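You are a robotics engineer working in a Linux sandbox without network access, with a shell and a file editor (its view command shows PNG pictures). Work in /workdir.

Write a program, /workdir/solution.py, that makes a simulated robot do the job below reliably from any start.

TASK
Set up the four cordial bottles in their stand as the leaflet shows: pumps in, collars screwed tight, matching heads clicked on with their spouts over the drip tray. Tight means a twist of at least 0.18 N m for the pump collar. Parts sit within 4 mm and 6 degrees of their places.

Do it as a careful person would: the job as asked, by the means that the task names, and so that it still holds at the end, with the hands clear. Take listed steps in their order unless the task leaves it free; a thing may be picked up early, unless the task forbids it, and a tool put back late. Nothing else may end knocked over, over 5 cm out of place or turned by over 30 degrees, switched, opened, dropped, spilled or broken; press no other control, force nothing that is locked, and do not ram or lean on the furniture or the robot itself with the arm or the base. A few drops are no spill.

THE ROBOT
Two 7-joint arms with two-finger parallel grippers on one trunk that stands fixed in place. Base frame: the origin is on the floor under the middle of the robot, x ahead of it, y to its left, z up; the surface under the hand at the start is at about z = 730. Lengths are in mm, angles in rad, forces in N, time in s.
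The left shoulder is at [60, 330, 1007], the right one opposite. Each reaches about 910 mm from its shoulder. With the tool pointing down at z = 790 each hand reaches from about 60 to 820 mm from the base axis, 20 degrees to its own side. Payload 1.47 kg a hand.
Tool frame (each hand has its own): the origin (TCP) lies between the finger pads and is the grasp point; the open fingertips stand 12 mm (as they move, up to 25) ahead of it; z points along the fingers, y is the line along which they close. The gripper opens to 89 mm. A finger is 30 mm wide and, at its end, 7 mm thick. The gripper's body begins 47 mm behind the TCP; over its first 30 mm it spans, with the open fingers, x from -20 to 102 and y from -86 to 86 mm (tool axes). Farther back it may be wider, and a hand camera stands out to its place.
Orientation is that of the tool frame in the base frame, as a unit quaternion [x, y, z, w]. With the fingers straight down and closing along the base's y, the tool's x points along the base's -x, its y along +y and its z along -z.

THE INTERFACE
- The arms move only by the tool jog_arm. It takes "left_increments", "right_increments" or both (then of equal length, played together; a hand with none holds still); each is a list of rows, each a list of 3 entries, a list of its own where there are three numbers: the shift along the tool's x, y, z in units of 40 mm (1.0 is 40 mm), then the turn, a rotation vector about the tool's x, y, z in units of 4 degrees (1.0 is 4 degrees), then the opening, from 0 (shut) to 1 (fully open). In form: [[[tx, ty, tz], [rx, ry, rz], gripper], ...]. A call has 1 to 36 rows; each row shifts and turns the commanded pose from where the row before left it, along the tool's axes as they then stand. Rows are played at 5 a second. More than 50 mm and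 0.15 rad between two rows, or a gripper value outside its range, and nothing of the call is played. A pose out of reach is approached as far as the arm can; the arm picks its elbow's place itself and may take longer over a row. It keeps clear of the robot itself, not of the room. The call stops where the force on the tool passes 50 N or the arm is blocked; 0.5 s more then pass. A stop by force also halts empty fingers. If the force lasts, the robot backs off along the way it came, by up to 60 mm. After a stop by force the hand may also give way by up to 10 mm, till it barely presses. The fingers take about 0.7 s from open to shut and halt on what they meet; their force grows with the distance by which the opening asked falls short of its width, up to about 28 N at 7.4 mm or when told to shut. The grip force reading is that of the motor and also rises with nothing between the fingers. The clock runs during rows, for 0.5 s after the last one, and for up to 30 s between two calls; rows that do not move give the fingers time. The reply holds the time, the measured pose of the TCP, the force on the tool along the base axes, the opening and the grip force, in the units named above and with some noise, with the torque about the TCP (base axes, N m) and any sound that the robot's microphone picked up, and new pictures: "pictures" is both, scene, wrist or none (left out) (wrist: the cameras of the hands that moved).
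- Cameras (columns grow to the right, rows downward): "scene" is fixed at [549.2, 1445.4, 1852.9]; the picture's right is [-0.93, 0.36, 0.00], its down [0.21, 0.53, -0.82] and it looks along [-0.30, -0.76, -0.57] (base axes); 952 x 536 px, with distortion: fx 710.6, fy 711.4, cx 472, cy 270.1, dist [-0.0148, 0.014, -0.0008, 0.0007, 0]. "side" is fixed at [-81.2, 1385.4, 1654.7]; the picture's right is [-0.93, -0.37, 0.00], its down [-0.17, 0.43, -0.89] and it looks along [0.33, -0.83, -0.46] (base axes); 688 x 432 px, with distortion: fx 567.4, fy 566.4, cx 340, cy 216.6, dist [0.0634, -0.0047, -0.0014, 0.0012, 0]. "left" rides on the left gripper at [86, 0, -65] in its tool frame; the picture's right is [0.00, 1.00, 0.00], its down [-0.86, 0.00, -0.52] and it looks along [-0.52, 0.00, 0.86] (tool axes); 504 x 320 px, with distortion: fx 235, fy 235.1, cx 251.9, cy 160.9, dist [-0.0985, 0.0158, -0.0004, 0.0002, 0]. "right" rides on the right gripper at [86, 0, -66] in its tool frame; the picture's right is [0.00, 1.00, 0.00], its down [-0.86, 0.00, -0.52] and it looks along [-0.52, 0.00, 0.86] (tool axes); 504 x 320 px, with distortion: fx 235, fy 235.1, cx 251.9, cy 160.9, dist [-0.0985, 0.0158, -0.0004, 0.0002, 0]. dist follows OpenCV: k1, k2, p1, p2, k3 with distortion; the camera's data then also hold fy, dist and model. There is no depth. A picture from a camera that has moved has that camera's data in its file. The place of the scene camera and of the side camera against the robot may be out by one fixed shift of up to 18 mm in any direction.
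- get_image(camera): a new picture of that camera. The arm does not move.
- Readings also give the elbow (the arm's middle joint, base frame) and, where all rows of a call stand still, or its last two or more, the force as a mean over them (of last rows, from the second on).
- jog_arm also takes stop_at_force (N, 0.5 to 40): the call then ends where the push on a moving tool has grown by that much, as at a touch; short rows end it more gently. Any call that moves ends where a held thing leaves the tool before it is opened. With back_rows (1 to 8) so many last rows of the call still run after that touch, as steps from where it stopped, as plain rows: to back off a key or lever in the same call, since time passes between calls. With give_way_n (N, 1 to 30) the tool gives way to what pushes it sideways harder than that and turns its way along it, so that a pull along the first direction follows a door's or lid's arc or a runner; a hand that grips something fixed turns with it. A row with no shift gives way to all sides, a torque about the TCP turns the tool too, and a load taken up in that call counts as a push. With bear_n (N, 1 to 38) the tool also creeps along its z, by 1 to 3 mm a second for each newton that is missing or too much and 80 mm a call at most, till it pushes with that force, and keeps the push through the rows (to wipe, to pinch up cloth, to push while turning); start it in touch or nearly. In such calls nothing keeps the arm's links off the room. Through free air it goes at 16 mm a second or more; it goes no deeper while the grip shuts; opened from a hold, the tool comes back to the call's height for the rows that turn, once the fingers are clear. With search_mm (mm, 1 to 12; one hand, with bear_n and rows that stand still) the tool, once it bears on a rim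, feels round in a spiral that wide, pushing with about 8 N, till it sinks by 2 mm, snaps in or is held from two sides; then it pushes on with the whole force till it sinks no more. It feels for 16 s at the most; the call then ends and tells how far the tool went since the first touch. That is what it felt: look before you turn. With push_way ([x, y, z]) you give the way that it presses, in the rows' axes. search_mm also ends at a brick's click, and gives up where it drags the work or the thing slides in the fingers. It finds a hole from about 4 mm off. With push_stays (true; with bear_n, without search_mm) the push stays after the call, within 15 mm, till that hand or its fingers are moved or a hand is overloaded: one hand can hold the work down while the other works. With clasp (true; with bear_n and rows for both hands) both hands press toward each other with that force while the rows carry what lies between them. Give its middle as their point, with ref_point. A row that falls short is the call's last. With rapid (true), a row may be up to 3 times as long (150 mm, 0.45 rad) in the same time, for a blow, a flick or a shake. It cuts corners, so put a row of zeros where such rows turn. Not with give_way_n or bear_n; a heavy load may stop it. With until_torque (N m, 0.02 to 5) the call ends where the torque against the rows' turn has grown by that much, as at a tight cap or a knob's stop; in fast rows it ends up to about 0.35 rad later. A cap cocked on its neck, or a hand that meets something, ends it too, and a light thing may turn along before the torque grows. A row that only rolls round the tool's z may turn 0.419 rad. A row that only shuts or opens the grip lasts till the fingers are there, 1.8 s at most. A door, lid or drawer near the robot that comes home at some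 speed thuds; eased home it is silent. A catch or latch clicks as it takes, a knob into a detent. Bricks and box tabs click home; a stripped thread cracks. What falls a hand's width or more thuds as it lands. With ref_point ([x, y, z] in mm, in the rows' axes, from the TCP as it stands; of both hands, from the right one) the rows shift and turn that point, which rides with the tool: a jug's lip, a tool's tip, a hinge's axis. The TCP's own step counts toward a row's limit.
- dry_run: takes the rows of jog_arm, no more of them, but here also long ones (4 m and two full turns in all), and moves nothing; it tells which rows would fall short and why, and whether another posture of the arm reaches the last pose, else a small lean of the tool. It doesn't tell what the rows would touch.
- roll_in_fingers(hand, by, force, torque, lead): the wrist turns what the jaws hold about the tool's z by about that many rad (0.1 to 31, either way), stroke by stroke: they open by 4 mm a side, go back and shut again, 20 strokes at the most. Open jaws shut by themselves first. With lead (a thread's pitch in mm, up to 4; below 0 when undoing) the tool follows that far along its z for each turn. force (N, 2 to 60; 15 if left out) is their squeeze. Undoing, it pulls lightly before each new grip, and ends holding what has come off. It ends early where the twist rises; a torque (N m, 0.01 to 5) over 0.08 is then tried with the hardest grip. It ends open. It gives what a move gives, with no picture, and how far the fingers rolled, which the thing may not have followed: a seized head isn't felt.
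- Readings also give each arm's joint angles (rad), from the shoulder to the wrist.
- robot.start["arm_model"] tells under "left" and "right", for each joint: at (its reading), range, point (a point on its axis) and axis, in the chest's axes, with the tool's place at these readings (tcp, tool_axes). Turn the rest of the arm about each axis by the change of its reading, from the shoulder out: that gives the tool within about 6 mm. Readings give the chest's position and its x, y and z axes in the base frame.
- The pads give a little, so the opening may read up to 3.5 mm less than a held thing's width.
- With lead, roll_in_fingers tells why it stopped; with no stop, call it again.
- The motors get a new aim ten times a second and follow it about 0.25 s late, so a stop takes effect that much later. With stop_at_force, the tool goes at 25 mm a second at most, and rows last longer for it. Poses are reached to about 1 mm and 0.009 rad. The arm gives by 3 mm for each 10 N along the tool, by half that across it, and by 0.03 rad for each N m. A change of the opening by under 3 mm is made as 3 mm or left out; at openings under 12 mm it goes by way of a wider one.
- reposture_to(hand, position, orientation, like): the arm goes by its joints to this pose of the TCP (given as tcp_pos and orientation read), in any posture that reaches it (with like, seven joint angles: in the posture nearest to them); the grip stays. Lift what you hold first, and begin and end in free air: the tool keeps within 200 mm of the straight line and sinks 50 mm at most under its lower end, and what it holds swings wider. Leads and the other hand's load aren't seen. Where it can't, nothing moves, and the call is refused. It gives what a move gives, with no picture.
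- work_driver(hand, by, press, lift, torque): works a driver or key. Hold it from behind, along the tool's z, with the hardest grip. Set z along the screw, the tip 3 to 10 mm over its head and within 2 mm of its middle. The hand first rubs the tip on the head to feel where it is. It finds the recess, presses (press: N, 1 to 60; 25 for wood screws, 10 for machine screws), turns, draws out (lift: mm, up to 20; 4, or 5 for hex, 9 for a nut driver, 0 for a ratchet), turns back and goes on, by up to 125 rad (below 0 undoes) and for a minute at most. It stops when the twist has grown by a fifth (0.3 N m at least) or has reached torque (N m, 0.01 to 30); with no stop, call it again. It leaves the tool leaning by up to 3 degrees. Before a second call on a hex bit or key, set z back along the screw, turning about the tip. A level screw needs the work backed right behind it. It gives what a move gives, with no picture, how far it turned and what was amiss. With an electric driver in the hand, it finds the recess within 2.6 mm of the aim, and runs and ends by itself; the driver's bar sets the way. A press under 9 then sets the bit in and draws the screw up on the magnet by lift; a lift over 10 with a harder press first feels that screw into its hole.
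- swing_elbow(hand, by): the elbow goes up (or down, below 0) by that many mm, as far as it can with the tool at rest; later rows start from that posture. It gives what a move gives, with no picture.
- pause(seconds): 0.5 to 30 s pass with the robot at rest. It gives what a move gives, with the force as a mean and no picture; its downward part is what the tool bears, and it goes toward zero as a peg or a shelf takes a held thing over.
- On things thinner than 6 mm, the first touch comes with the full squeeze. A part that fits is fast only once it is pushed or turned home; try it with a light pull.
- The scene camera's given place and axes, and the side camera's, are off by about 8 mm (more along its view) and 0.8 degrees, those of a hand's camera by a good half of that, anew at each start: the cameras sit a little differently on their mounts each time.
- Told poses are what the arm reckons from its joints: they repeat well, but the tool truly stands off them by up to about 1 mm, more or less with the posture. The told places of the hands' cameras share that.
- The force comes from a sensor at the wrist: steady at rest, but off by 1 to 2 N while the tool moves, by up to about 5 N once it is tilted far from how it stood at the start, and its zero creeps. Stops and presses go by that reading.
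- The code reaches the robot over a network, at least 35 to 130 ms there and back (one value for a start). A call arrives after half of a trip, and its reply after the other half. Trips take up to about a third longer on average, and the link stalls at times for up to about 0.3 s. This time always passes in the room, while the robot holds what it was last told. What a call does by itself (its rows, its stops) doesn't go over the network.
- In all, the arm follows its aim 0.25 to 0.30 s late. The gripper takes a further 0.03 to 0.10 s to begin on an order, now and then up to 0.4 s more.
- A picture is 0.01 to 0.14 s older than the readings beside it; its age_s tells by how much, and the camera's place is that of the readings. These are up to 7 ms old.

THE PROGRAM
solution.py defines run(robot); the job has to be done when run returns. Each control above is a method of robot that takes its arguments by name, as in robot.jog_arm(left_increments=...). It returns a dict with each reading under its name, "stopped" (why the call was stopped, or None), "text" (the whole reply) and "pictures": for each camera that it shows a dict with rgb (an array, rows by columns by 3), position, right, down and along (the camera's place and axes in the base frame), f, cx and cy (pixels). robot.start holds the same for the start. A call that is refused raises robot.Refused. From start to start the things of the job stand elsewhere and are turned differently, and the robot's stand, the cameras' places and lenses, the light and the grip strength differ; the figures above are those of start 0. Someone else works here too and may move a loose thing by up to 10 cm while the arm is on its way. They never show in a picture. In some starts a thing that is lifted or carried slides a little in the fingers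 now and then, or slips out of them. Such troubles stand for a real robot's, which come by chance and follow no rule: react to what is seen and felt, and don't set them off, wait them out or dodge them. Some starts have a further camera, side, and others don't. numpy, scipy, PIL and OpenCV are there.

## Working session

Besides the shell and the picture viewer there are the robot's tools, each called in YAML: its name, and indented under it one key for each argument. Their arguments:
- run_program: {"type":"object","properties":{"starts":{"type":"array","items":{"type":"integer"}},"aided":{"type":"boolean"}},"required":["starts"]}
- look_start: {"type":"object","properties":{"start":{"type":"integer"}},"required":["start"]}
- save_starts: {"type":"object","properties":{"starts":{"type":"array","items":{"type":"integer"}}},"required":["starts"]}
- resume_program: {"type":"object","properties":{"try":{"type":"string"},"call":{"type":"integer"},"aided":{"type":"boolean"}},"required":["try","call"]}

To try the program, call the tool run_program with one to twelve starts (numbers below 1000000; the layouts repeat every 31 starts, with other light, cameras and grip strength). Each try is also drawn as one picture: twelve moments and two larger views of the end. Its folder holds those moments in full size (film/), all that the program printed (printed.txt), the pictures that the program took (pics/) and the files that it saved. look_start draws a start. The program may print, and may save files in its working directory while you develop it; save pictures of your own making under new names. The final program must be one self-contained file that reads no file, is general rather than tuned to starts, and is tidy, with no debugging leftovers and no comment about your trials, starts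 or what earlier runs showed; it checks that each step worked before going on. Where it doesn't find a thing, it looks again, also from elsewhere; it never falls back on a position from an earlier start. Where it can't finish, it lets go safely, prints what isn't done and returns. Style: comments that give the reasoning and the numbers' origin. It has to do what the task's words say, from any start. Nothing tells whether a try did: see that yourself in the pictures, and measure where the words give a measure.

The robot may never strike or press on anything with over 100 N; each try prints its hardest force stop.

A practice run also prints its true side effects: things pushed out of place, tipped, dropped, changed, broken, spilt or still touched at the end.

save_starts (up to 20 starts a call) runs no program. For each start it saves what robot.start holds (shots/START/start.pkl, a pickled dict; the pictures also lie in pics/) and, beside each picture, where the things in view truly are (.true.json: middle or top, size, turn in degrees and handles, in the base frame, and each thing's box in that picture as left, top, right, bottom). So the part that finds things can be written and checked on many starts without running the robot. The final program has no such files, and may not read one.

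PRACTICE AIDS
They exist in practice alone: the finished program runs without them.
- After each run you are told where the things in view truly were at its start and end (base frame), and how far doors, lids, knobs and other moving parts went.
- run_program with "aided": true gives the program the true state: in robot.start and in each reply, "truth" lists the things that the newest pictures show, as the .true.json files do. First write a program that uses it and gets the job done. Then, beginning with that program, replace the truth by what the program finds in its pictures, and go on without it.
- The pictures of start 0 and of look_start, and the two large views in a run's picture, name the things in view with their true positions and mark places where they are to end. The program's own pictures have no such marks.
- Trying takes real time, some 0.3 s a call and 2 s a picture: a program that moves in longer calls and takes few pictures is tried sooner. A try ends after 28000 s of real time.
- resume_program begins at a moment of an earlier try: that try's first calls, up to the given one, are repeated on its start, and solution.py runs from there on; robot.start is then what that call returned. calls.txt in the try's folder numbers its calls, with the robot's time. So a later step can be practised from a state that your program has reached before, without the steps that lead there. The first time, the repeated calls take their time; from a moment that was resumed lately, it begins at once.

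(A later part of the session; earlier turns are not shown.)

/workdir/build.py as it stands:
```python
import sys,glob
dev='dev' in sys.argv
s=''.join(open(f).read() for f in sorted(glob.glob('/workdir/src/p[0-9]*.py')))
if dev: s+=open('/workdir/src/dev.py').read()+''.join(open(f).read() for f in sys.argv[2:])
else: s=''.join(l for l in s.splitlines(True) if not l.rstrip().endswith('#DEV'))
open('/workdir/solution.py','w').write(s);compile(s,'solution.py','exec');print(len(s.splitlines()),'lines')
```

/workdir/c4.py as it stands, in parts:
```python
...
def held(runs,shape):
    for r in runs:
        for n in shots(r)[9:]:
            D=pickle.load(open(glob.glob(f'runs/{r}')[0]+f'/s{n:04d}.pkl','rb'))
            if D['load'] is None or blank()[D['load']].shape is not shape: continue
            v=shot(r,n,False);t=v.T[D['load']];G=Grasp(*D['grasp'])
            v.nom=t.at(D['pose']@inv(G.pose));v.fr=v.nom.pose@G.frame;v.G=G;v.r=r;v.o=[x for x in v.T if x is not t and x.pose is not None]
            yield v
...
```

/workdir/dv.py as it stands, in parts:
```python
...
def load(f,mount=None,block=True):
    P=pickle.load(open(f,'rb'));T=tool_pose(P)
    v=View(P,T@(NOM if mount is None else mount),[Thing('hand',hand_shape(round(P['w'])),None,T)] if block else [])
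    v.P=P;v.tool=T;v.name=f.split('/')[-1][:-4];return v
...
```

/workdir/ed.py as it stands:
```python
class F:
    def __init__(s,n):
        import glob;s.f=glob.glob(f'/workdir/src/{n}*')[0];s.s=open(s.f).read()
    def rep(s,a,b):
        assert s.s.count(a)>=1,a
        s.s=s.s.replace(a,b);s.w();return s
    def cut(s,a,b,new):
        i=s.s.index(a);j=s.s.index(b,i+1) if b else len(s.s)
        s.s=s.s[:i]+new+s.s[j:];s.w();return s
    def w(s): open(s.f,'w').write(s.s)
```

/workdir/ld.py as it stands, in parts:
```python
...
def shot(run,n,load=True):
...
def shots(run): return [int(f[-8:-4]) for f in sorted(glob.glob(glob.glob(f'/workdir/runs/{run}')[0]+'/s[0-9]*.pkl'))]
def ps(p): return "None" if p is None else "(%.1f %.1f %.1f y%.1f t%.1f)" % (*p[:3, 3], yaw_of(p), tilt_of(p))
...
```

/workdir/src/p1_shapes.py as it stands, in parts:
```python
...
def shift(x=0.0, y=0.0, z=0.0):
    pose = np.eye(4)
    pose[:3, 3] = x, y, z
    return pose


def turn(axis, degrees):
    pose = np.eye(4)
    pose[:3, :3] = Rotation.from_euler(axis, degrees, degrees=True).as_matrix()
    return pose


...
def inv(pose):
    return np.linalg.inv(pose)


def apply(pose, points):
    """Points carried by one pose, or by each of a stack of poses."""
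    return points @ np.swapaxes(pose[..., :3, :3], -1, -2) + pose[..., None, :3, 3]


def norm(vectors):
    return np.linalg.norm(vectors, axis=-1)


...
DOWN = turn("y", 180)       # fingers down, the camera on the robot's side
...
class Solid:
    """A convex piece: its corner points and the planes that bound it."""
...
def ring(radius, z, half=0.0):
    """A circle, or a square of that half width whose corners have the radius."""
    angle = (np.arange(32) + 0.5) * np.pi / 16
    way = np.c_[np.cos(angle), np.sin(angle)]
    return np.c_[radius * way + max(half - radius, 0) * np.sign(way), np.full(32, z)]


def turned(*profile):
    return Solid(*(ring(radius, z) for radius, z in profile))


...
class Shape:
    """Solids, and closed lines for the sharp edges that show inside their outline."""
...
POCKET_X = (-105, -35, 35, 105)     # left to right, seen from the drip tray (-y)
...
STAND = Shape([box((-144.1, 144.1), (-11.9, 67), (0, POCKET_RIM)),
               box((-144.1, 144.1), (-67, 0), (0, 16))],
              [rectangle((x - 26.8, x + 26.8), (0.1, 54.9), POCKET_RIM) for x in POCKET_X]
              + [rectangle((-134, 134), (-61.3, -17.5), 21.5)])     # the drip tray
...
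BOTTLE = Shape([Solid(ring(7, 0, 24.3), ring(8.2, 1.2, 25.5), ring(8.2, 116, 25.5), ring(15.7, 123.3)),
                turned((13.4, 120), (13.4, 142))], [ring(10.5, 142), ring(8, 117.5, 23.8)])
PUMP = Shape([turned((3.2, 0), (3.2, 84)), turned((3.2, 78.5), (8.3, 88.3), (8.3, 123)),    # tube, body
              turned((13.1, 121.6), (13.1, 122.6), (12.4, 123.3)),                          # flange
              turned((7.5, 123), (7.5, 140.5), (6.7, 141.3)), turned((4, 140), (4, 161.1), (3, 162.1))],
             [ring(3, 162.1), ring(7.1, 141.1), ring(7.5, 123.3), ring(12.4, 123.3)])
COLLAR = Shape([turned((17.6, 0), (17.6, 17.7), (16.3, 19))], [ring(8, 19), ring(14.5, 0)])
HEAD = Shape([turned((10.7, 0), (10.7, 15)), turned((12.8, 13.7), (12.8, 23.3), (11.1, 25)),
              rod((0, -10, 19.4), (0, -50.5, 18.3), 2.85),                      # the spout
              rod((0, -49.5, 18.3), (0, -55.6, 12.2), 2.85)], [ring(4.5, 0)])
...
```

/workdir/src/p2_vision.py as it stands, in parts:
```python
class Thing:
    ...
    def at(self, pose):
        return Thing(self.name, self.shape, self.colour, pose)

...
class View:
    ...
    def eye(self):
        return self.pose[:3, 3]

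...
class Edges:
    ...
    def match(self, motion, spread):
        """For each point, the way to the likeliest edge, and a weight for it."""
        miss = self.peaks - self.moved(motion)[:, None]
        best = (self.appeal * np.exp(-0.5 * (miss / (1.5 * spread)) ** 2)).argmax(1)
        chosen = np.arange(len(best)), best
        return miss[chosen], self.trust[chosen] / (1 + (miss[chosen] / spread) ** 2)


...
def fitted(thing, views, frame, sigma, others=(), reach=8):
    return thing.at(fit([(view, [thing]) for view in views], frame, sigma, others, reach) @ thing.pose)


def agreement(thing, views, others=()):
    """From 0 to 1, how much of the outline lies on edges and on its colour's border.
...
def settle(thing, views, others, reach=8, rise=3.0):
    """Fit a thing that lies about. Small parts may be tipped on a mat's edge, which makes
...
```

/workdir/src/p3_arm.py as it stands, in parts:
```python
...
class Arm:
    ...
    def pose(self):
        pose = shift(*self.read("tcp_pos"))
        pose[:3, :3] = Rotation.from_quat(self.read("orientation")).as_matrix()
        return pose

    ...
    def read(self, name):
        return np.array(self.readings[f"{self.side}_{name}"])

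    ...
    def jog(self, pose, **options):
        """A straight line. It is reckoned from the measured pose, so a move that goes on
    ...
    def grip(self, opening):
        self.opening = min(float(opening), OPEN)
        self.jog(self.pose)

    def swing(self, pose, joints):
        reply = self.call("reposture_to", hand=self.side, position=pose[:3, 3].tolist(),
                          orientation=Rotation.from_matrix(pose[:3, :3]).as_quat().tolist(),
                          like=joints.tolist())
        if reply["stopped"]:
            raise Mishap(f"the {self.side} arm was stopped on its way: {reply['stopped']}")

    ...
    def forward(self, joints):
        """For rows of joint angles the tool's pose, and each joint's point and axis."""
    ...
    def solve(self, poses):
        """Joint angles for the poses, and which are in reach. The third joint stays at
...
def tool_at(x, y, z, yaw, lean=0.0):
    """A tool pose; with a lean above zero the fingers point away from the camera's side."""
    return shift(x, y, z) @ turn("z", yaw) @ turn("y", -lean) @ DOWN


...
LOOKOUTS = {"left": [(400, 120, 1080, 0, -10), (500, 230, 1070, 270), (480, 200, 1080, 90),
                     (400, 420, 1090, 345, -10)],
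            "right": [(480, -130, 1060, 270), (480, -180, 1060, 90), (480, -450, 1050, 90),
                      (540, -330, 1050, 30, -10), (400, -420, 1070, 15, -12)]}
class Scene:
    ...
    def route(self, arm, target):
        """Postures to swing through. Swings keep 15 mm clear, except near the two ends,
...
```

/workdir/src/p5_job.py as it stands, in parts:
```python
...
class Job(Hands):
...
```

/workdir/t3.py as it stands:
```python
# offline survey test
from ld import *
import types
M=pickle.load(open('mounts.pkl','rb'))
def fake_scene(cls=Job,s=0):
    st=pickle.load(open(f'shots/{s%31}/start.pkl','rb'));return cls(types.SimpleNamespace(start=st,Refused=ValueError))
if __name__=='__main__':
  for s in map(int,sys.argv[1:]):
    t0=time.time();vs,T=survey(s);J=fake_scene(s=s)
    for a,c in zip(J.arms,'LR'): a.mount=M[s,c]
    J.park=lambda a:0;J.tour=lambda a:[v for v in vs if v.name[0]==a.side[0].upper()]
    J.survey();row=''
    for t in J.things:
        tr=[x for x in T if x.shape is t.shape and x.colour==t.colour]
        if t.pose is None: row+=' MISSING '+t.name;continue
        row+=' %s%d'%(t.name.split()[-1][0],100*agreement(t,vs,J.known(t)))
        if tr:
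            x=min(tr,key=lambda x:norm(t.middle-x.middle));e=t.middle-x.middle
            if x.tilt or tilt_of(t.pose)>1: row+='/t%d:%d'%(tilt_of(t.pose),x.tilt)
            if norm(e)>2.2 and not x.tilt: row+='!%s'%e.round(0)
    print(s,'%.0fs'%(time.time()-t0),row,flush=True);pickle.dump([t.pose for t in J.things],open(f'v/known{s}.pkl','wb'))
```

View /workdir/v/a.png

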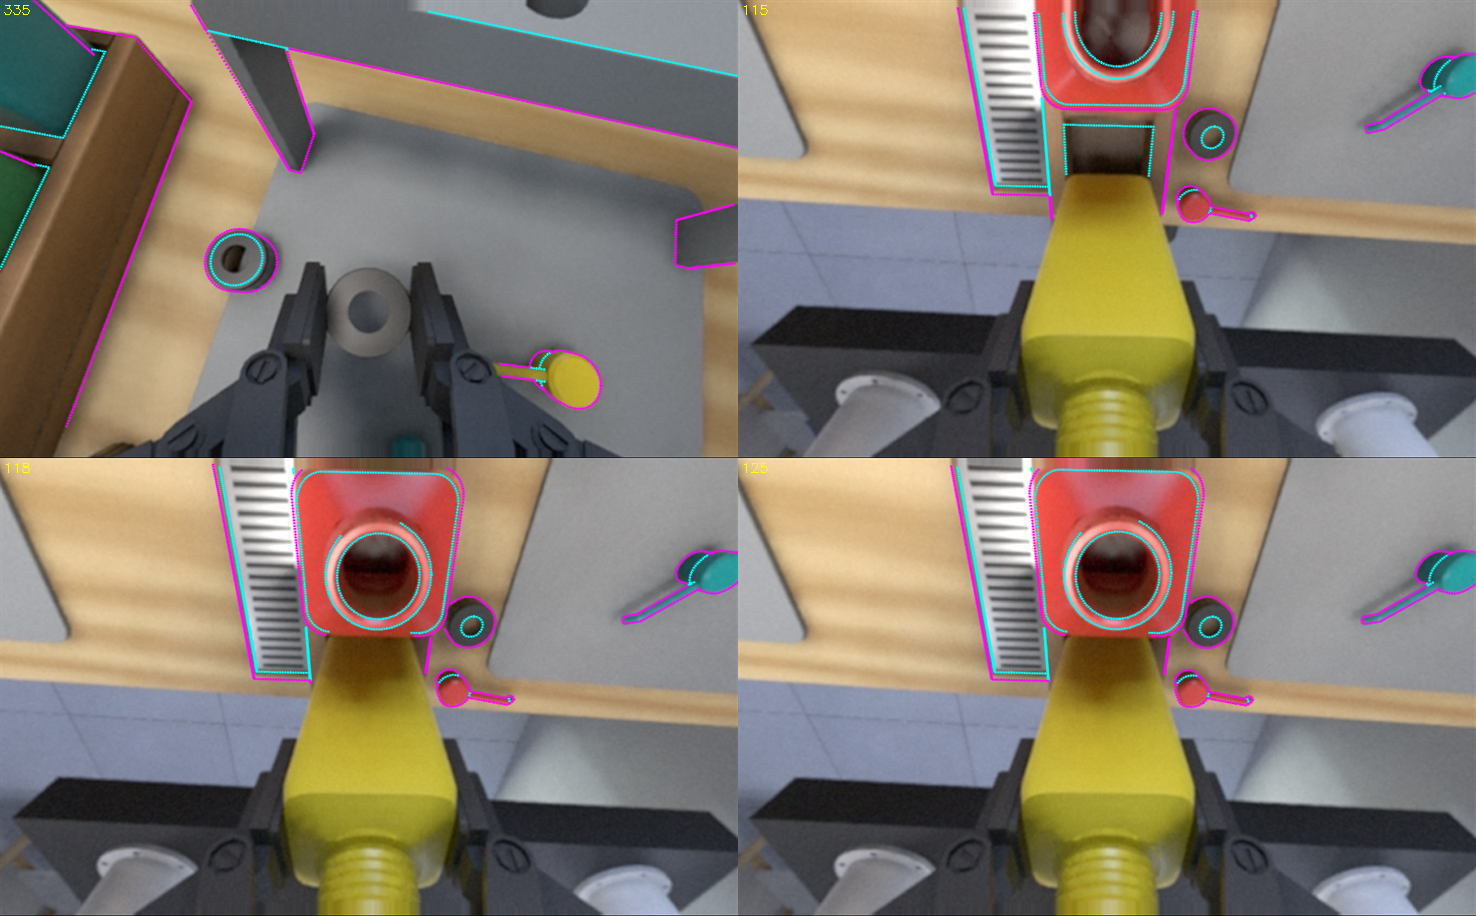

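```bash
cd /workdir && python3 - <<'E'
from ed import F
F('p1').cut('BOTTLE = Shape(','PUMP = Shape','''BOTTLE = Shape([Solid(ring(5.5, 0, 22.8), ring(8.2, 2.4, 25.5), ring(8.2, 116.4, 25.5), ring(15.8, 123.6)),
                turned((13.4, 120), (13.4, 142))], [ring(10.5, 142), ring(8, 117.7, 23.7)])
''')
E
cat > t7.py <<'E'
from ld import *
rng=np.random.default_rng(0)
for r in sys.argv[1:]:
    E=[]
    for n in shots(r)[9:]:
        D=pickle.load(open(glob.glob(f'runs/{r}')[0]+f'/s{n:04d}.pkl','rb'))
        if D['load'] is None or D['load']>6: continue
        v=shot(r,n);S=[t for t in v.true if t.shape is STAND]
        if not S: continue
        S=S[0];x=POCKET_X[D['load']-3];p=apply(S.pose,np.array([(x,27.5,56)]))[0]
        if norm(p[:2]-v.T[D['load']].pose[:2,3])>70: continue
        o=[t for i,t in enumerate(v.T) if i and i!=D['load'] and t.pose is not None];row=''
        for reach in (2,4):
          for k in range(2):
            g=S.at(S.pose@shift(*rng.normal(0,1.5,2)));h=fitted(g,[v],S.pose,(1.5,1.5,0,0,0,.01),o,reach)
            e=apply(inv(S.pose)@h.pose,np.array([(x,27.5,56)]))[0]-(x,27.5,56);row+=' %12s'%e[:2].round(1)
          row+=' |'
        print(r,n,row,'%.2f'%agreement(h,[v],o))
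E
python3 t7.py 013_start2 013_start5 013_start9 | awk 'NR%2==0'
cat > t8.py <<'E'
from t3 import *
J=fake_scene(s=2);v=shot('013_start2',335)
for t,u in zip(J.things,v.T): t.pose=u.pose
a=J.arms[1];R=a.readings
def setarm(a,pose,w):
    R[a.side+'_tcp_pos']=pose[:3,3];R[a.side+'_orientation']=Rotation.from_matrix(pose[:3,:3]).as_quat();R[a.side+'_gripper_width']=w;R[a.side+'_joint angles']=a.solve([pose])[0][0]
setarm(a,v.D['pose'],35);setarm(J.arms[0],tool_at(*LOOKOUTS['left'][-1]),89)
a.load=J.things[v.D['load']];a.hold=inv(a.pose)@a.load.pose;a.mount=v.D['mount']
print(a.read('joint angles'));P=J.route(a,tool_at(*LOOKOUTS['right'][-1]));print(P.round(2));print([ps(p@DOWN) for p in a.forward(P)[0]])
print(a.forward(np.vstack([a.read('joint angles'),P]))[1][:,[3,5,6]].round(0))
E
python3 t8.py
```

```text
013_start2 44   [-0.6  0.3]  [-0.6  0.3] |  [-0.7  0.3]  [-0.6  0.3] | 0.49
013_start2 68     [1.9 0.3]  [-0.3  0.3] |  [-0.3  0.3]  [-0.3  0.3] | 0.64
013_start2 93   [-0.5  0.2]    [1.3 0.2] |    [0.  0.2]    [1.4 0.2] | 0.65
013_start2 118     [0.7 0.3]    [0.5 0.3] |    [0.6 0.3]    [0.8 0.3] | 0.65
013_start2 133   [ 0.9 -0.1]  [-0.2 -0.2] |  [ 0.6 -0. ]  [ 0.8 -0.1] | 0.64
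013_start2 169   [-1.7  2.4]    [0.4 0.1] |    [0.4 0.1]    [0.5 0.1] | 0.60
013_start2 184   [-2.1 -0.2]  [-0.4 -0. ] |  [-0.5 -0. ]  [-0.4 -0. ] | 0.65
013_start5 44   [-0.8 -1. ]  [-1.4 -1. ] |  [-1.4 -1. ]  [-1.5 -1. ] | 0.41
013_start5 69   [ 2.6 -0.4]  [-2.5 -0.4] |  [ 0.4 -0.4]  [ 0.4 -0.4] | 0.63
013_start5 94   [ 0.3 -0.5]  [ 0.3 -0.5] |  [ 0.3 -0.5]  [ 0.3 -0.5] | 0.66
013_start5 119     [0.6 0. ]    [0.5 0. ] |    [0.5 0. ]    [0.5 0. ] | 0.50
013_start9 44   [-2.   0.3]  [-2.   0.3] |  [-1.5  0.3]  [-1.7  0.3] | 0.40
013_start9 69     [0.1 0.5]  [-2.9  0.5] |    [0.1 0.5]    [0.1 0.5] | 0.58
013_start9 83     [0.6 0.4]    [0.2 4.1] |    [0.6 0.4]    [0.4 0.4] | 0.56
013_start9 118     [2.  0.4]  [-2.8  0.4] |  [-2.8  0.4]  [-2.9  0.4] | 0.54
013_start9 151   [ 0.  -0.7]  [ 0.1 -0.6] |  [ 0.2 -0.7]  [ 0.2 -0.7] | 0.48
013_start9 175   [ 0.1 -0.6]  [ 0.1 -0.6] |  [-2.4 -0.6]  [ 2.  -0.6] | 0.22
[ 0.51111744  0.4139449   0.          2.52412602  0.32443671 -0.5888787  -0.08731311]
[[ 0.37 -0.43  0.    2.62 -0.42  0.19  0.5 ]
 [-0.2  -0.27  0.    2.   -0.09  1.6   2.69]]
['(498.1 -148.9 1032.9 y-165.6 t44.9)', '(400.0 -420.2 1070.0 y15.0 t12.0)']
[[[ 205. -249. 1254.]
  [ 331. -178.  934.]
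  [ 451. -153.  919.]]

 [[ -10. -357. 1295.]
  [ 293. -240. 1160.]
  [ 396. -176. 1139.]]

 [[  32. -324. 1303.]
  [ 376. -392. 1326.]
  [ 430. -412. 1217.]]]
```

```bash
cd /workdir && cat > solution.py <<'E'
import numpy as np
from scipy.spatial.transform import Rotation
def run(robot):
    r=robot.start;print(r['right_tcp_pos'],r['right_joint angles'],r['left_tcp_pos'])
    like=[0.37,-0.43,0,2.62,-0.42,0.19,0.5];q=list(r['right_orientation'])
    for k in range(8):
        try:
            r=robot.reposture_to(hand='right',position=[498.1,-148.9,1032.9],orientation=q,like=like);print('ok after',k,r['right_tcp_pos']);break
        except robot.Refused as e: print(k,e)
        if k==0:
            for dz in (0,3):
                try:
                    r=robot.reposture_to(hand='right',position=list(np.add(r['right_tcp_pos'],[0,0,dz])),orientation=q,like=list(r['right_joint angles']));print('small ok',dz)
                except robot.Refused as e: print('small',dz,e)
        d=Rotation.from_quat(q).inv().apply([0,0,6.])/40
        r=robot.jog_arm(right_increments=[[d.tolist(),[0,0,0],0]]);print(r['right_tcp_pos'],r['stopped'])
E
```

```text
(no output)
```

resume_program:
  try: "013_start2"
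  call: 335
  aided: true

```text
start 2: the program ran to its end; ended at 671 s after 18 calls; force stops 0; side effects: pb collar2 is still touched; picture: runs/014_start2/film.png
truly, at the start (base frame, mm): bottle stand middle [529.0, 97.0, 758.0], turned -177.0 degrees; cordial bottle middle [601.0, 491.0, 807.0], turned -90.0 degrees; pump middle [650.0, -87.0, 825.0], turned -90.0 degrees; cordial bottle middle [397.0, 314.0, 807.0], turned -144.0 degrees; pump middle [650.0, -149.0, 825.0], turned -90.0 degrees; cordial bottle middle [579.0, 400.0, 807.0], turned -171.0 degrees; pump middle [650.0, -211.0, 825.0], turned -90.0 degrees; cordial bottle middle [481.0, 436.0, 807.0], turned 30.0 degrees; pump middle [650.0, -273.0, 825.0], turned -90.0 degrees; pump collar middle [438.0, -13.0, 739.0], turned 95.0 degrees; pump head middle [475.0, -149.0, 748.0], turned -136.0 degrees; pump collar middle [605.0, -112.0, 745.0], turned -93.0 degrees; pump head middle [491.0, -305.0, 748.0], turned 81.0 degrees; pump collar middle [569.0, -45.0, 745.0], turned -41.0 degrees; pump head middle [378.0, -34.0, 742.0], turned -8.0 degrees; pump collar middle [591.0, -323.0, 745.0], turned 1.0 degrees
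truly, at the end (base frame, mm): bottle stand middle [525.0, 97.0, 758.0], turned -177.0 degrees; cordial bottle middle [631.0, 75.0, 817.0], turned -88.0 degrees; pump middle [422.0, 65.0, 847.0], turned -77.0 degrees; cordial bottle middle [561.0, 72.0, 817.0], turned -176.0 degrees; pump middle [494.0, 69.0, 847.0], turned -59.0 degrees; cordial bottle middle [492.0, 68.0, 817.0], turned -177.0 degrees; pump middle [630.0, 76.0, 847.0], turned -64.0 degrees; cordial bottle middle [421.0, 64.0, 817.0], turned 4.0 degrees; pump middle [561.0, 72.0, 847.0], turned -56.0 degrees; pump collar middle [438.0, -13.0, 739.0], turned 95.0 degrees; pump head middle [475.0, -149.0, 748.0], turned -136.0 degrees; pump collar middle [561.0, -124.0, 841.0], turned -93.0 degrees; pump head middle [491.0, -305.0, 748.0], turned 81.0 degrees; pump collar middle [569.0, -45.0, 745.0], turned -41.0 degrees; pump head middle [378.0, -34.0, 742.0], turned -8.0 degrees; pump collar middle [631.0, 75.0, 883.0], turned -68.0 degrees
[553.6, -126.2, 812.9] [0.517, 0.414, -0.005, 2.524, 0.321, -0.586, -0.084] [399.7, 420.1, 1090.3]
0 it found no way there; nothing moved
small ok 0
small ok 3
[553.2, -126.5, 821.3] None
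1 it found no way there; nothing moved
[553.7, -126.3, 827.7] None
2 it found no way there; nothing moved
[553.6, -126.2, 833.5] None
3 it found no way there; nothing moved
[553.4, -126.3, 839.6] None
4 it found no way there; nothing moved
[553.5, -126.3, 845.6] None
5 it found no way there; nothing moved
[553.2, -126.4, 851.5] None
6 it found no way there; nothing moved
[553.6, -126.7, 857.5] None
7 it found no way there; nothing moved
[553.2, -126.0, 863.3] None
```

```bash
cd /workdir && cat > x1.py <<'E'
def run(robot):
    J=Job(robot);a=J.arms[1];a.opening=0;p0=a.pose;j0=a.read('joint angles')
    def tr(d,tag=''):
        p=shift(*d)@p0;j=a.solve([p])[0][0]
        try:
            a.swing(p,j);print(tag,d,'ok',j.round(2),a.read('joint angles').round(2))
        except Mishap as e: print(tag,d,'refused',j.round(2));return
        try: a.swing(p0,j0)
        except Mishap as e: print('back refused');a.jog(p0)
    for d in ((0,0,60),(0,0,130),(0,0,220),(-55,-23,60),(-55,-23,130),(-55,-23,220)): tr(d)
    a.jog(shift(40,12,-44)@p0);a.grip(52);a.jog(p0)
    tr((-55,-23,220),'empty')
E
python3 build.py dev x1.py
```

```text
1562 lines
```

resume_program:
  try: "013_start2"
  call: 335
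  aided: true

```text
start 2: the program ran to its end; ended at 672 s after 12 calls; force stops 0; side effects: none; picture: runs/015_start2/film.png
truly, at the start (base frame, mm): bottle stand middle [529.0, 97.0, 758.0], turned -177.0 degrees; cordial bottle middle [601.0, 491.0, 807.0], turned -90.0 degrees; pump middle [650.0, -87.0, 825.0], turned -90.0 degrees; cordial bottle middle [397.0, 314.0, 807.0], turned -144.0 degrees; pump middle [650.0, -149.0, 825.0], turned -90.0 degrees; cordial bottle middle [579.0, 400.0, 807.0], turned -171.0 degrees; pump middle [650.0, -211.0, 825.0], turned -90.0 degrees; cordial bottle middle [481.0, 436.0, 807.0], turned 30.0 degrees; pump middle [650.0, -273.0, 825.0], turned -90.0 degrees; pump collar middle [438.0, -13.0, 739.0], turned 95.0 degrees; pump head middle [475.0, -149.0, 748.0], turned -136.0 degrees; pump collar middle [605.0, -112.0, 745.0], turned -93.0 degrees; pump head middle [491.0, -305.0, 748.0], turned 81.0 degrees; pump collar middle [569.0, -45.0, 745.0], turned -41.0 degrees; pump head middle [378.0, -34.0, 742.0], turned -8.0 degrees; pump collar middle [591.0, -323.0, 745.0], turned 1.0 degrees
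truly, at the end (base frame, mm): bottle stand middle [525.0, 97.0, 758.0], turned -177.0 degrees; cordial bottle middle [631.0, 75.0, 817.0], turned -88.0 degrees; pump middle [422.0, 65.0, 847.0], turned -77.0 degrees; cordial bottle middle [561.0, 72.0, 817.0], turned -176.0 degrees; pump middle [494.0, 69.0, 847.0], turned -59.0 degrees; cordial bottle middle [492.0, 68.0, 817.0], turned -177.0 degrees; pump middle [630.0, 76.0, 847.0], turned -64.0 degrees; cordial bottle middle [421.0, 64.0, 817.0], turned 4.0 degrees; pump middle [561.0, 72.0, 847.0], turned -56.0 degrees; pump collar middle [438.0, -13.0, 739.0], turned 95.0 degrees; pump head middle [475.0, -149.0, 748.0], turned -136.0 degrees; pump collar middle [601.0, -112.0, 745.0], turned -92.0 degrees; pump head middle [491.0, -305.0, 748.0], turned 81.0 degrees; pump collar middle [569.0, -45.0, 745.0], turned -41.0 degrees; pump head middle [378.0, -34.0, 742.0], turned -8.0 degrees; pump collar middle [631.0, 75.0, 883.0], turned -68.0 degrees
 (0, 0, 60) ok [ 0.55  0.21  0.    2.53  0.53 -0.42 -0.27] [ 0.61  0.21 -0.08  2.54  0.47 -0.42 -0.21]
 (0, 0, 130) refused [ 0.25 -0.    0.    2.36 -1.47 -0.01  1.46]
 (0, 0, 220) refused [ 0.36 -0.21  0.    2.42 -0.46  0.17  0.54]
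 (-55, -23, 60) refused [ 0.32  0.02  0.    2.39 -2.54  0.07  2.31]
 (-55, -23, 130) refused [ 0.21 -0.18  0.    2.54 -1.58 -0.03  1.56]
 (-55, -23, 220) refused [ 0.37 -0.43  0.    2.62 -0.42  0.19  0.49]
empty (-55, -23, 220) ok [ 0.37 -0.43  0.    2.62 -0.42  0.19  0.49] [ 0.34 -0.43  0.03  2.62 -0.38  0.19  0.47]
```

```bash
cd /workdir
python3 - <<'E'
from ed import F
F('p2').cut('def agreement(','def settle(','''def matched(thing, views, others, by_colour=False):
    """The share of the outline that lies on edges, or on its colour's border. A match on
    one side only, as along a mat's edge, is discounted, and twenty points count as
    missed, so that a mere glimpse proves little."""
    total, count = 0.0, 20
    for edges in (Edges(thing, view, others, 2, by_colour) for view in views):
        if len(edges.points):
            weight = edges.match(np.eye(4), 1.3 if by_colour else 0.8)[1]
            total += max(weight.sum() - norm((weight - weight.mean()) @ edges.normals), 0)
            count += len(weight)
    return total / count


def agreement(thing, views, others):
    """From 0 to 1, how well both edges and colour bear out that the thing is there."""
    return np.sqrt(matched(thing, views, others) * matched(thing, views, others, True))


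''')
E
cat > t9.py <<'E'
from c4 import *
R=sys.argv[1:] or ['013_start19','013_start2','013_start9']
def chk(part,v,G,sc):
    frame=part.pose@G.frame;a=fitted(part,[v],frame,(1,.2,0,0,0,.02),v.o,8);out=[]
    for x,z,sw in [(0,0,0),(0,-7,0),(0,-14,0),(0,-21,0),(0,7,0)]+list(itertools.product((-6,6),(0,-7),(0,)))+list(itertools.product((0,),(0,-7),(-15,15))):
        g=fitted(part.at(frame@shift(x,0,z)@turn('y',sw)@inv(G.frame)),[v],frame,(4,.2,4,0,.1,.1),v.o,13);out.append((sc(g,[v],v.o),g))
    s,g=max(out,key=lambda o:o[0]);return sc(a,[v],v.o),a,s,g
for sh in (BOTTLE,PUMP,COLLAR,HEAD):
  V=list(held(R,sh));V=V[::max(1,len(V)//12)]
  if not V: continue
  for sc in (matched,agreement):
    for slip in ((0,0,0),(0,3,0),(0,7,0),(3,5,0),(0,3,8)):
        row=[]
        for v in V:
            p=v.nom.at(v.fr@shift(slip[0],0,slip[1])@turn('y',slip[2])@inv(v.G.frame));sa,a,sg,g=chk(p,v,v.G,sc)
            e=lambda t:(inv(v.nom.pose@v.G.frame)@t.pose)[:3,3]-(inv(v.G.frame))[:3,3]
            row.append((sa,sg,sg-sa,abs(e(a)[0]),abs(e(g)[0]),abs(e(g)[2])))
        row=np.array(row);print(V[0].nom.name,sc.__name__[:5],slip,'con %.2f..%.2f free %.2f.. gain %.2f/%.2f/%.2f'%(row[:,0].min(),row[:,0].max(),row[:,1].min(),row[:,2].min(),np.median(row[:,2]),row[:,2].max()),'footerr con %.1f/%.1f free %.1f/%.1f z %.1f/%.1f'%tuple(np.c_[np.median(row[:,3:],0),row[:,3:].max(0)].ravel()),flush=True)
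E
time python3 t9.py
```

```text
teal bottle match (0, 0, 0) con 0.31..0.60 free 0.26.. gain -0.19/0.03/0.20 footerr con 0.3/0.9 free 0.5/2.0 z 0.6/1.9
teal bottle match (0, 3, 0) con 0.23..0.37 free 0.48.. gain 0.14/0.27/0.34 footerr con 0.6/1.3 free 0.6/1.7 z 0.8/1.8
teal bottle match (0, 7, 0) con 0.22..0.37 free 0.25.. gain 0.02/0.26/0.35 footerr con 0.7/1.7 free 0.5/1.6 z 1.0/2.4
teal bottle match (3, 5, 0) con 0.23..0.38 free 0.31.. gain 0.04/0.26/0.34 footerr con 0.7/1.5 free 0.5/1.6 z 0.8/1.9
teal bottle match (0, 3, 8) con 0.11..0.23 free 0.33.. gain 0.15/0.36/0.50 footerr con 10.0/11.5 free 0.7/2.7 z 0.6/2.6
teal bottle agree (0, 0, 0) con 0.25..0.63 free 0.23.. gain -0.10/0.00/0.07 footerr con 0.3/0.9 free 0.5/2.0 z 0.5/2.9
teal bottle agree (0, 3, 0) con 0.18..0.47 free 0.26.. gain 0.04/0.13/0.22 footerr con 0.6/1.3 free 0.6/1.7 z 0.4/1.8
teal bottle agree (0, 7, 0) con 0.17..0.38 free 0.22.. gain 0.01/0.17/0.26 footerr con 0.7/1.7 free 0.5/1.1 z 0.8/2.5
teal bottle agree (3, 5, 0) con 0.20..0.44 free 0.26.. gain 0.04/0.13/0.23 footerr con 0.7/1.5 free 0.5/1.6 z 0.8/1.9
teal bottle agree (0, 3, 8) con 0.01..0.19 free 0.26.. gain 0.15/0.30/0.53 footerr con 10.0/11.5 free 0.5/1.8 z 0.7/1.8
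pump match (0, 0, 0) con 0.46..0.61 free 0.53.. gain 0.00/0.04/0.08 footerr con 0.5/1.8 free 1.0/2.0 z 1.4/2.9
pump match (0, 3, 0) con 0.37..0.51 free 0.53.. gain 0.10/0.12/0.21 footerr con 1.7/3.1 free 1.1/2.3 z 1.8/3.4
pump match (0, 7, 0) con 0.27..0.39 free 0.53.. gain 0.18/0.26/0.30 footerr con 2.7/4.1 free 1.1/3.4 z 1.6/3.7
pump match (3, 5, 0) con 0.26..0.45 free 0.53.. gain 0.17/0.27/0.31 footerr con 1.7/3.5 free 1.1/3.1 z 1.4/2.8
pump match (0, 3, 8) con 0.25..0.38 free 0.53.. gain 0.22/0.28/0.36 footerr con 20.4/21.6 free 1.1/1.9 z 1.5/2.3
pump agree (0, 0, 0) con 0.51..0.65 free 0.55.. gain 0.00/0.02/0.07 footerr con 0.5/1.8 free 1.0/2.0 z 1.4/2.9
pump agree (0, 3, 0) con 0.41..0.54 free 0.55.. gain 0.09/0.11/0.20 footerr con 1.7/3.1 free 1.0/2.0 z 1.5/3.4
pump agree (0, 7, 0) con 0.31..0.43 free 0.55.. gain 0.17/0.25/0.29 footerr con 2.7/4.1 free 1.1/3.4 z 1.4/3.0
pump agree (3, 5, 0) con 0.29..0.48 free 0.55.. gain 0.16/0.26/0.29 footerr con 1.7/3.5 free 1.1/3.1 z 1.3/2.8
pump agree (0, 3, 8) con 0.29..0.42 free 0.55.. gain 0.22/0.28/0.35 footerr con 20.4/21.6 free 1.0/1.9 z 1.4/2.3
collar match (0, 0, 0) con 0.40..0.65 free 0.48.. gain 0.00/0.07/0.25 footerr con 0.2/0.8 free 0.4/2.5 z 0.6/1.5
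collar match (0, 3, 0) con 0.27..0.45 free 0.49.. gain 0.10/0.25/0.35 footerr con 2.8/3.7 free 0.4/2.1 z 0.6/1.2
collar match (0, 7, 0) con 0.10..0.21 free 0.48.. gain 0.33/0.44/0.52 footerr con 4.3/5.0 free 0.4/2.5 z 0.7/1.5
collar match (3, 5, 0) con 0.04..0.22 free 0.48.. gain 0.27/0.50/0.56 footerr con 2.5/3.0 free 0.4/2.7 z 0.7/1.1
collar match (0, 3, 8) con 0.25..0.40 free 0.49.. gain 0.10/0.25/0.37 footerr con 3.7/4.4 free 0.4/1.9 z 0.6/1.1
collar agree (0, 0, 0) con 0.10..0.56 free 0.11.. gain -0.00/0.02/0.13 footerr con 0.2/0.8 free 0.3/2.5 z 0.5/1.1
collar agree (0, 3, 0) con 0.09..0.32 free 0.11.. gain 0.02/0.22/0.32 footerr con 2.8/3.7 free 0.4/2.1 z 0.5/1.0
collar agree (0, 7, 0) con 0.05..0.18 free 0.11.. gain 0.06/0.42/0.50 footerr con 4.3/5.0 free 0.3/2.5 z 0.5/1.1
collar agree (3, 5, 0) con 0.01..0.11 free 0.11.. gain 0.05/0.46/0.54 footerr con 2.5/3.0 free 0.3/2.7 z 0.4/1.0
collar agree (0, 3, 8) con 0.09..0.39 free 0.11.. gain 0.02/0.16/0.24 footerr con 3.7/4.4 free 0.3/1.9 z 0.5/1.1
real	1m35.026s
user	1m34.324s
sys	0m0.470s
```

```bash
cd /workdir && for s in 19 2 9; do grep -A22 "TIGHTEN" runs/013_start$s/log.txt | grep -B3 -A8 " roll " | cut -c1-330; echo; done | head -60
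```

```text
[360 636s]   refit#119 pump (491.9 185.0 766.0 y-128.3 t0.0) d [0.  0.1 0. ] agr [0.56] ERR [-0.1  0.   0. ] tilt 0
[360 636s]   refit#120 collar (492.0 184.6 880.0 y-133.4 t0.0) d [-0.1 -0.  -0. ] agr [0.47] ERR [ 0.  -0.4  0.5] tilt 0
[361 638s]      . r jog_ {'stop_at_force': 6} (491.6 185.1 907.5 y-133.5 t0.2) w 51.2 F [ 0.3 -0.2  0.5] T [0.05 0.03 0.02] 
[362 697s]      . r roll {'by': 20} (490.5 185.0 902.1 y-93.4 t1.0) w 52.4 F [ 0.2 -0.1  1.1] T [0.03 0.02 0.02] fingers rolled: 12.671 | strokes: 7 | stopped: the twist at the wrist rose to the torque asked for
[363 698s]      . r jog_  (490.5 185.0 902.1 y-93.4 t1.0) w 52.4 F [ 0.1 -0.2  1.1] T [0.05 0.01 0.01] 
[364 699s]      . r jog_  (490.6 184.6 951.8 y-93.4 t0.8) w 52.4 F [0.3 0.  0.3] T [0.01 0.04 0.01] 
[365 700s]      . r jog_  (490.6 184.7 952.3 y-93.4 t1.0) w 52.4 F [ 0.6 -0.2  0.5] T [0.04 0.09 0.01] 
[365 700s]   refit#121 stand (466.0 79.8 730.0 y-88.1 t0.0) d [-0.6  0.2 -0. ] agr [0.32 0.36 0.37 0.44 0.37 0.   0.5  0.58 0.47 0.44] ERR [-1.   0.8  0. ] tilt 0
[365 700s]   refit#122 teal bottle (491.0 185.6 746.0 y-177.6 t0.0) d [-0.1  0.1 -0. ] agr [0.37] ERR [0.  0.6 0. ] tilt 0
[365 700s]   refit#123 pump (490.5 185.4 766.0 y-128.1 t0.0) d [-0.4 -0.  -0. ] agr [0.58] ERR [-0.5  0.4  0. ] tilt 0
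[365 700s]   refit#124 collar (490.8 185.0 874.0 y-133.2 t0.0) d [-0.2  0.1 -0. ] agr [0.43] ERR [-0.2 -0.   0.5] tilt 0
--
--
[394 752s]   refit#143 pump (494.4 116.1 766.0 y-128.0 t0.0) d [-0.1 -0.1 -0. ] agr [0.58] ERR [0.4 0.1 0. ] tilt 0
[394 752s]   refit#144 collar (494.0 115.7 880.0 y-133.0 t0.0) d [-0.1 -0.1 -0. ] agr [0.47] ERR [-0.  -0.3  0.5] tilt 0
[395 754s]      . r jog_ {'stop_at_force': 6} (493.5 115.2 907.5 y-133.0 t0.4) w 51.2 F [0.5 0.3 0.5] T [-0.03  0.08  0.01] 
[396 813s]      . r roll {'by': 20} (492.3 115.5 902.2 y-154.8 t1.1) w 52.9 F [0.3 0.  0.6] T [0.01 0.04 0.02] fingers rolled: 12.549 | strokes: 7 | stopped: the twist at the wrist rose to the torque asked for
[397 814s]      . r jog_  (492.3 115.5 902.2 y-154.8 t1.1) w 52.9 F [0.1 0.4 0.5] T [-0.04  0.02  0.02] 
[398 815s]      . r jog_  (492.4 115.5 952.3 y-154.8 t1.1) w 52.9 F [0.2 0.4 1.1] T [-0.04  0.03  0.01] 
[399 816s]      . r jog_  (492.5 115.4 952.1 y-154.8 t1.1) w 52.9 F [-0.1  0.2  0.7] T [-0.02 -0.01  0.01] 
[399 816s]   refit#145 stand (466.3 79.3 730.0 y-88.3 t0.0) d [ 0.3 -0.1  0. ] agr [0.41 0.18 0.29 0.27 0.39 0.57 0.59 0.39 0.4  0.43 0.42] ERR [-0.7  0.3  0. ] tilt 0
[399 816s]   refit#146 green bottle (492.0 114.5 746.0 y91.2 t0.0) d [-0.3  0.2 -0. ] agr [0.27] ERR [-2.  -0.5  0. ] tilt 0
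[399 816s]   refit#147 pump (493.6 115.2 766.0 y-128.1 t0.0) d [-1.2 -0.8 -0. ] agr [0.58] ERR [0.6 0.2 0. ] tilt 0
[399 816s]   refit#148 collar (493.9 115.4 874.0 y-133.0 t0.0) d [-0.4 -0.3 -0. ] agr [0.44] ERR [-0.1  0.4  0.5] tilt 0

[319 568s]   refit#111 pump (629.6 73.9 766.0 y-137.0 t0.0) d [ 0.1 -0.1  0. ] agr [0.5] ERR [-0.4 -0.1  0. ] tilt 0
[319 568s]   refit#112 collar (630.4 74.1 880.0 y-147.4 t0.0) d [-0. -0.  0.] agr [0.35] ERR [ 0.4 -0.9  0.5] tilt 0
[320 570s]      . l jog_ {'stop_at_force': 6} (630.6 74.0 907.4 y167.5 t0.3) w 52.0 F [-0.2 -0.6 -0.5] T [ 0.1  -0.02 -0.01] 
[321 628s]      . l roll {'by': 20} (630.9 75.4 903.7 y149.5 t0.6) w 52.9 F [-0.4 -0.5 -0.4] T [ 0.09 -0.07 -0.01] fingers rolled: 12.619 | strokes: 7 | stopped: the twist at the wrist rose to the torque asked for
[322 629s]      . l jog_  (630.9 75.5 903.8 y149.5 t0.6) w 52.9 F [-0.4 -0.5 -0.5] T [ 0.09 -0.06 -0.01] 
[323 630s]      . l jog_  (631.0 75.4 953.7 y149.5 t0.7) w 52.9 F [-0.4 -0.5 -0.8] T [ 0.09 -0.06 -0.03] 
[324 631s]      . l jog_  (631.2 75.5 953.6 y149.5 t0.6) w 52.9 F [-0.2 -0.7 -0.5] T [ 0.11 -0.03 -0.02] 
[324 631s]   refit#113 stand (523.0 97.5 730.0 y-176.6 t0.0) d [ 0.5 -0.1  0. ] agr [0.33 0.2  0.11 0.26 0.2  0.   0.38 0.   0.43 0.33] ERR [-2.   0.5 -0. ] tilt 0
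[324 631s]   refit#114 teal bottle (629.8 74.9 746.0 y-176.8 t0.0) d [ 0.4 -1.7  0. ] agr [0.22] ERR [-1.2 -0.1  0. ] tilt 0
[324 631s]   refit#115 pump (630.5 75.4 766.0 y-136.3 t0.0) d [ 0.1  0.3 -0. ] agr [0.42] ERR [ 0.5 -0.6  0. ] tilt 0

[344 622s]   refit#114 pump (547.0 137.3 766.0 y-127.3 t0.0) d [-0.1 -0.1  0. ] agr [0.56] ERR [-0.   0.3 -0. ] tilt 0
[344 622s]   refit#115 collar (547.0 137.1 880.0 y-132.6 t0.0) d [-0.1 -0.1 -0. ] agr [0.38] ERR [-0.   0.1  0.5] tilt 0
[345 624s]      . r jog_ {'stop_at_force': 6} (546.5 137.4 908.3 y-132.4 t0.3) w 51.9 F [-0.2  0.3  0. ] T [-0.05 -0.04  0.  ] 
[346 682s]      . r roll {'by': 20} (546.6 137.1 902.3 y-152.9 t0.3) w 53.8 F [-0.1 -0.1 -0.2] T [-0.01 -0.02  0.01] fingers rolled: 12.549 | strokes: 7 | stopped: the twist at the wrist rose to the torque asked for
[347 683s]      . r jog_  (546.6 137.1 902.4 y-152.9 t0.3) w 51.1 F [-0.1  0.2 -0.5] T [-0.05 -0.02  0.01] 
[348 684s]      . r jog_  (546.4 137.4 952.2 y-152.9 t0.2) w 51.1 F [ 0.   0.2 -0.3] T [-0.04  0.    0.01] 
[349 685s]      . r jog_  (546.4 137.3 952.0 y-152.9 t0.3) w 51.1 F [ 0.   0.3 -0.3] T [-0.06  0.    0.01] 
[349 685s]   refit#116 stand (523.8 30.8 730.0 y-87.3 t0.0) d [ 0.3 -0.1  0. ] agr [0.41 0.24 0.19 0.24 0.35 0.35 0.41 0.41 0.3  0.42] ERR [-0.2  0.8  0. ] tilt 0
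[349 685s]   refit#117 teal bottle (546.7 136.7 746.0 y-175.4 t0.0) d [0.7 0.7 0. ] agr [0.25] ERR [ 0.7 -0.3 -0. ] tilt 0
[349 685s]   refit#118 pump (547.6 136.7 766.0 y-127.3 t0.0) d [ 0.3 -0.5 -0. ] agr [0.51] ERR [ 0.6  0.7 -0. ] tilt 0
[349 685s]   refit#119 collar (546.7 136.8 874.0 y-132.6 t0.0) d [-0.6 -0.2 -0. ] agr [0.43] ERR [ 0.7 -0.2  0.5] tilt 0
```

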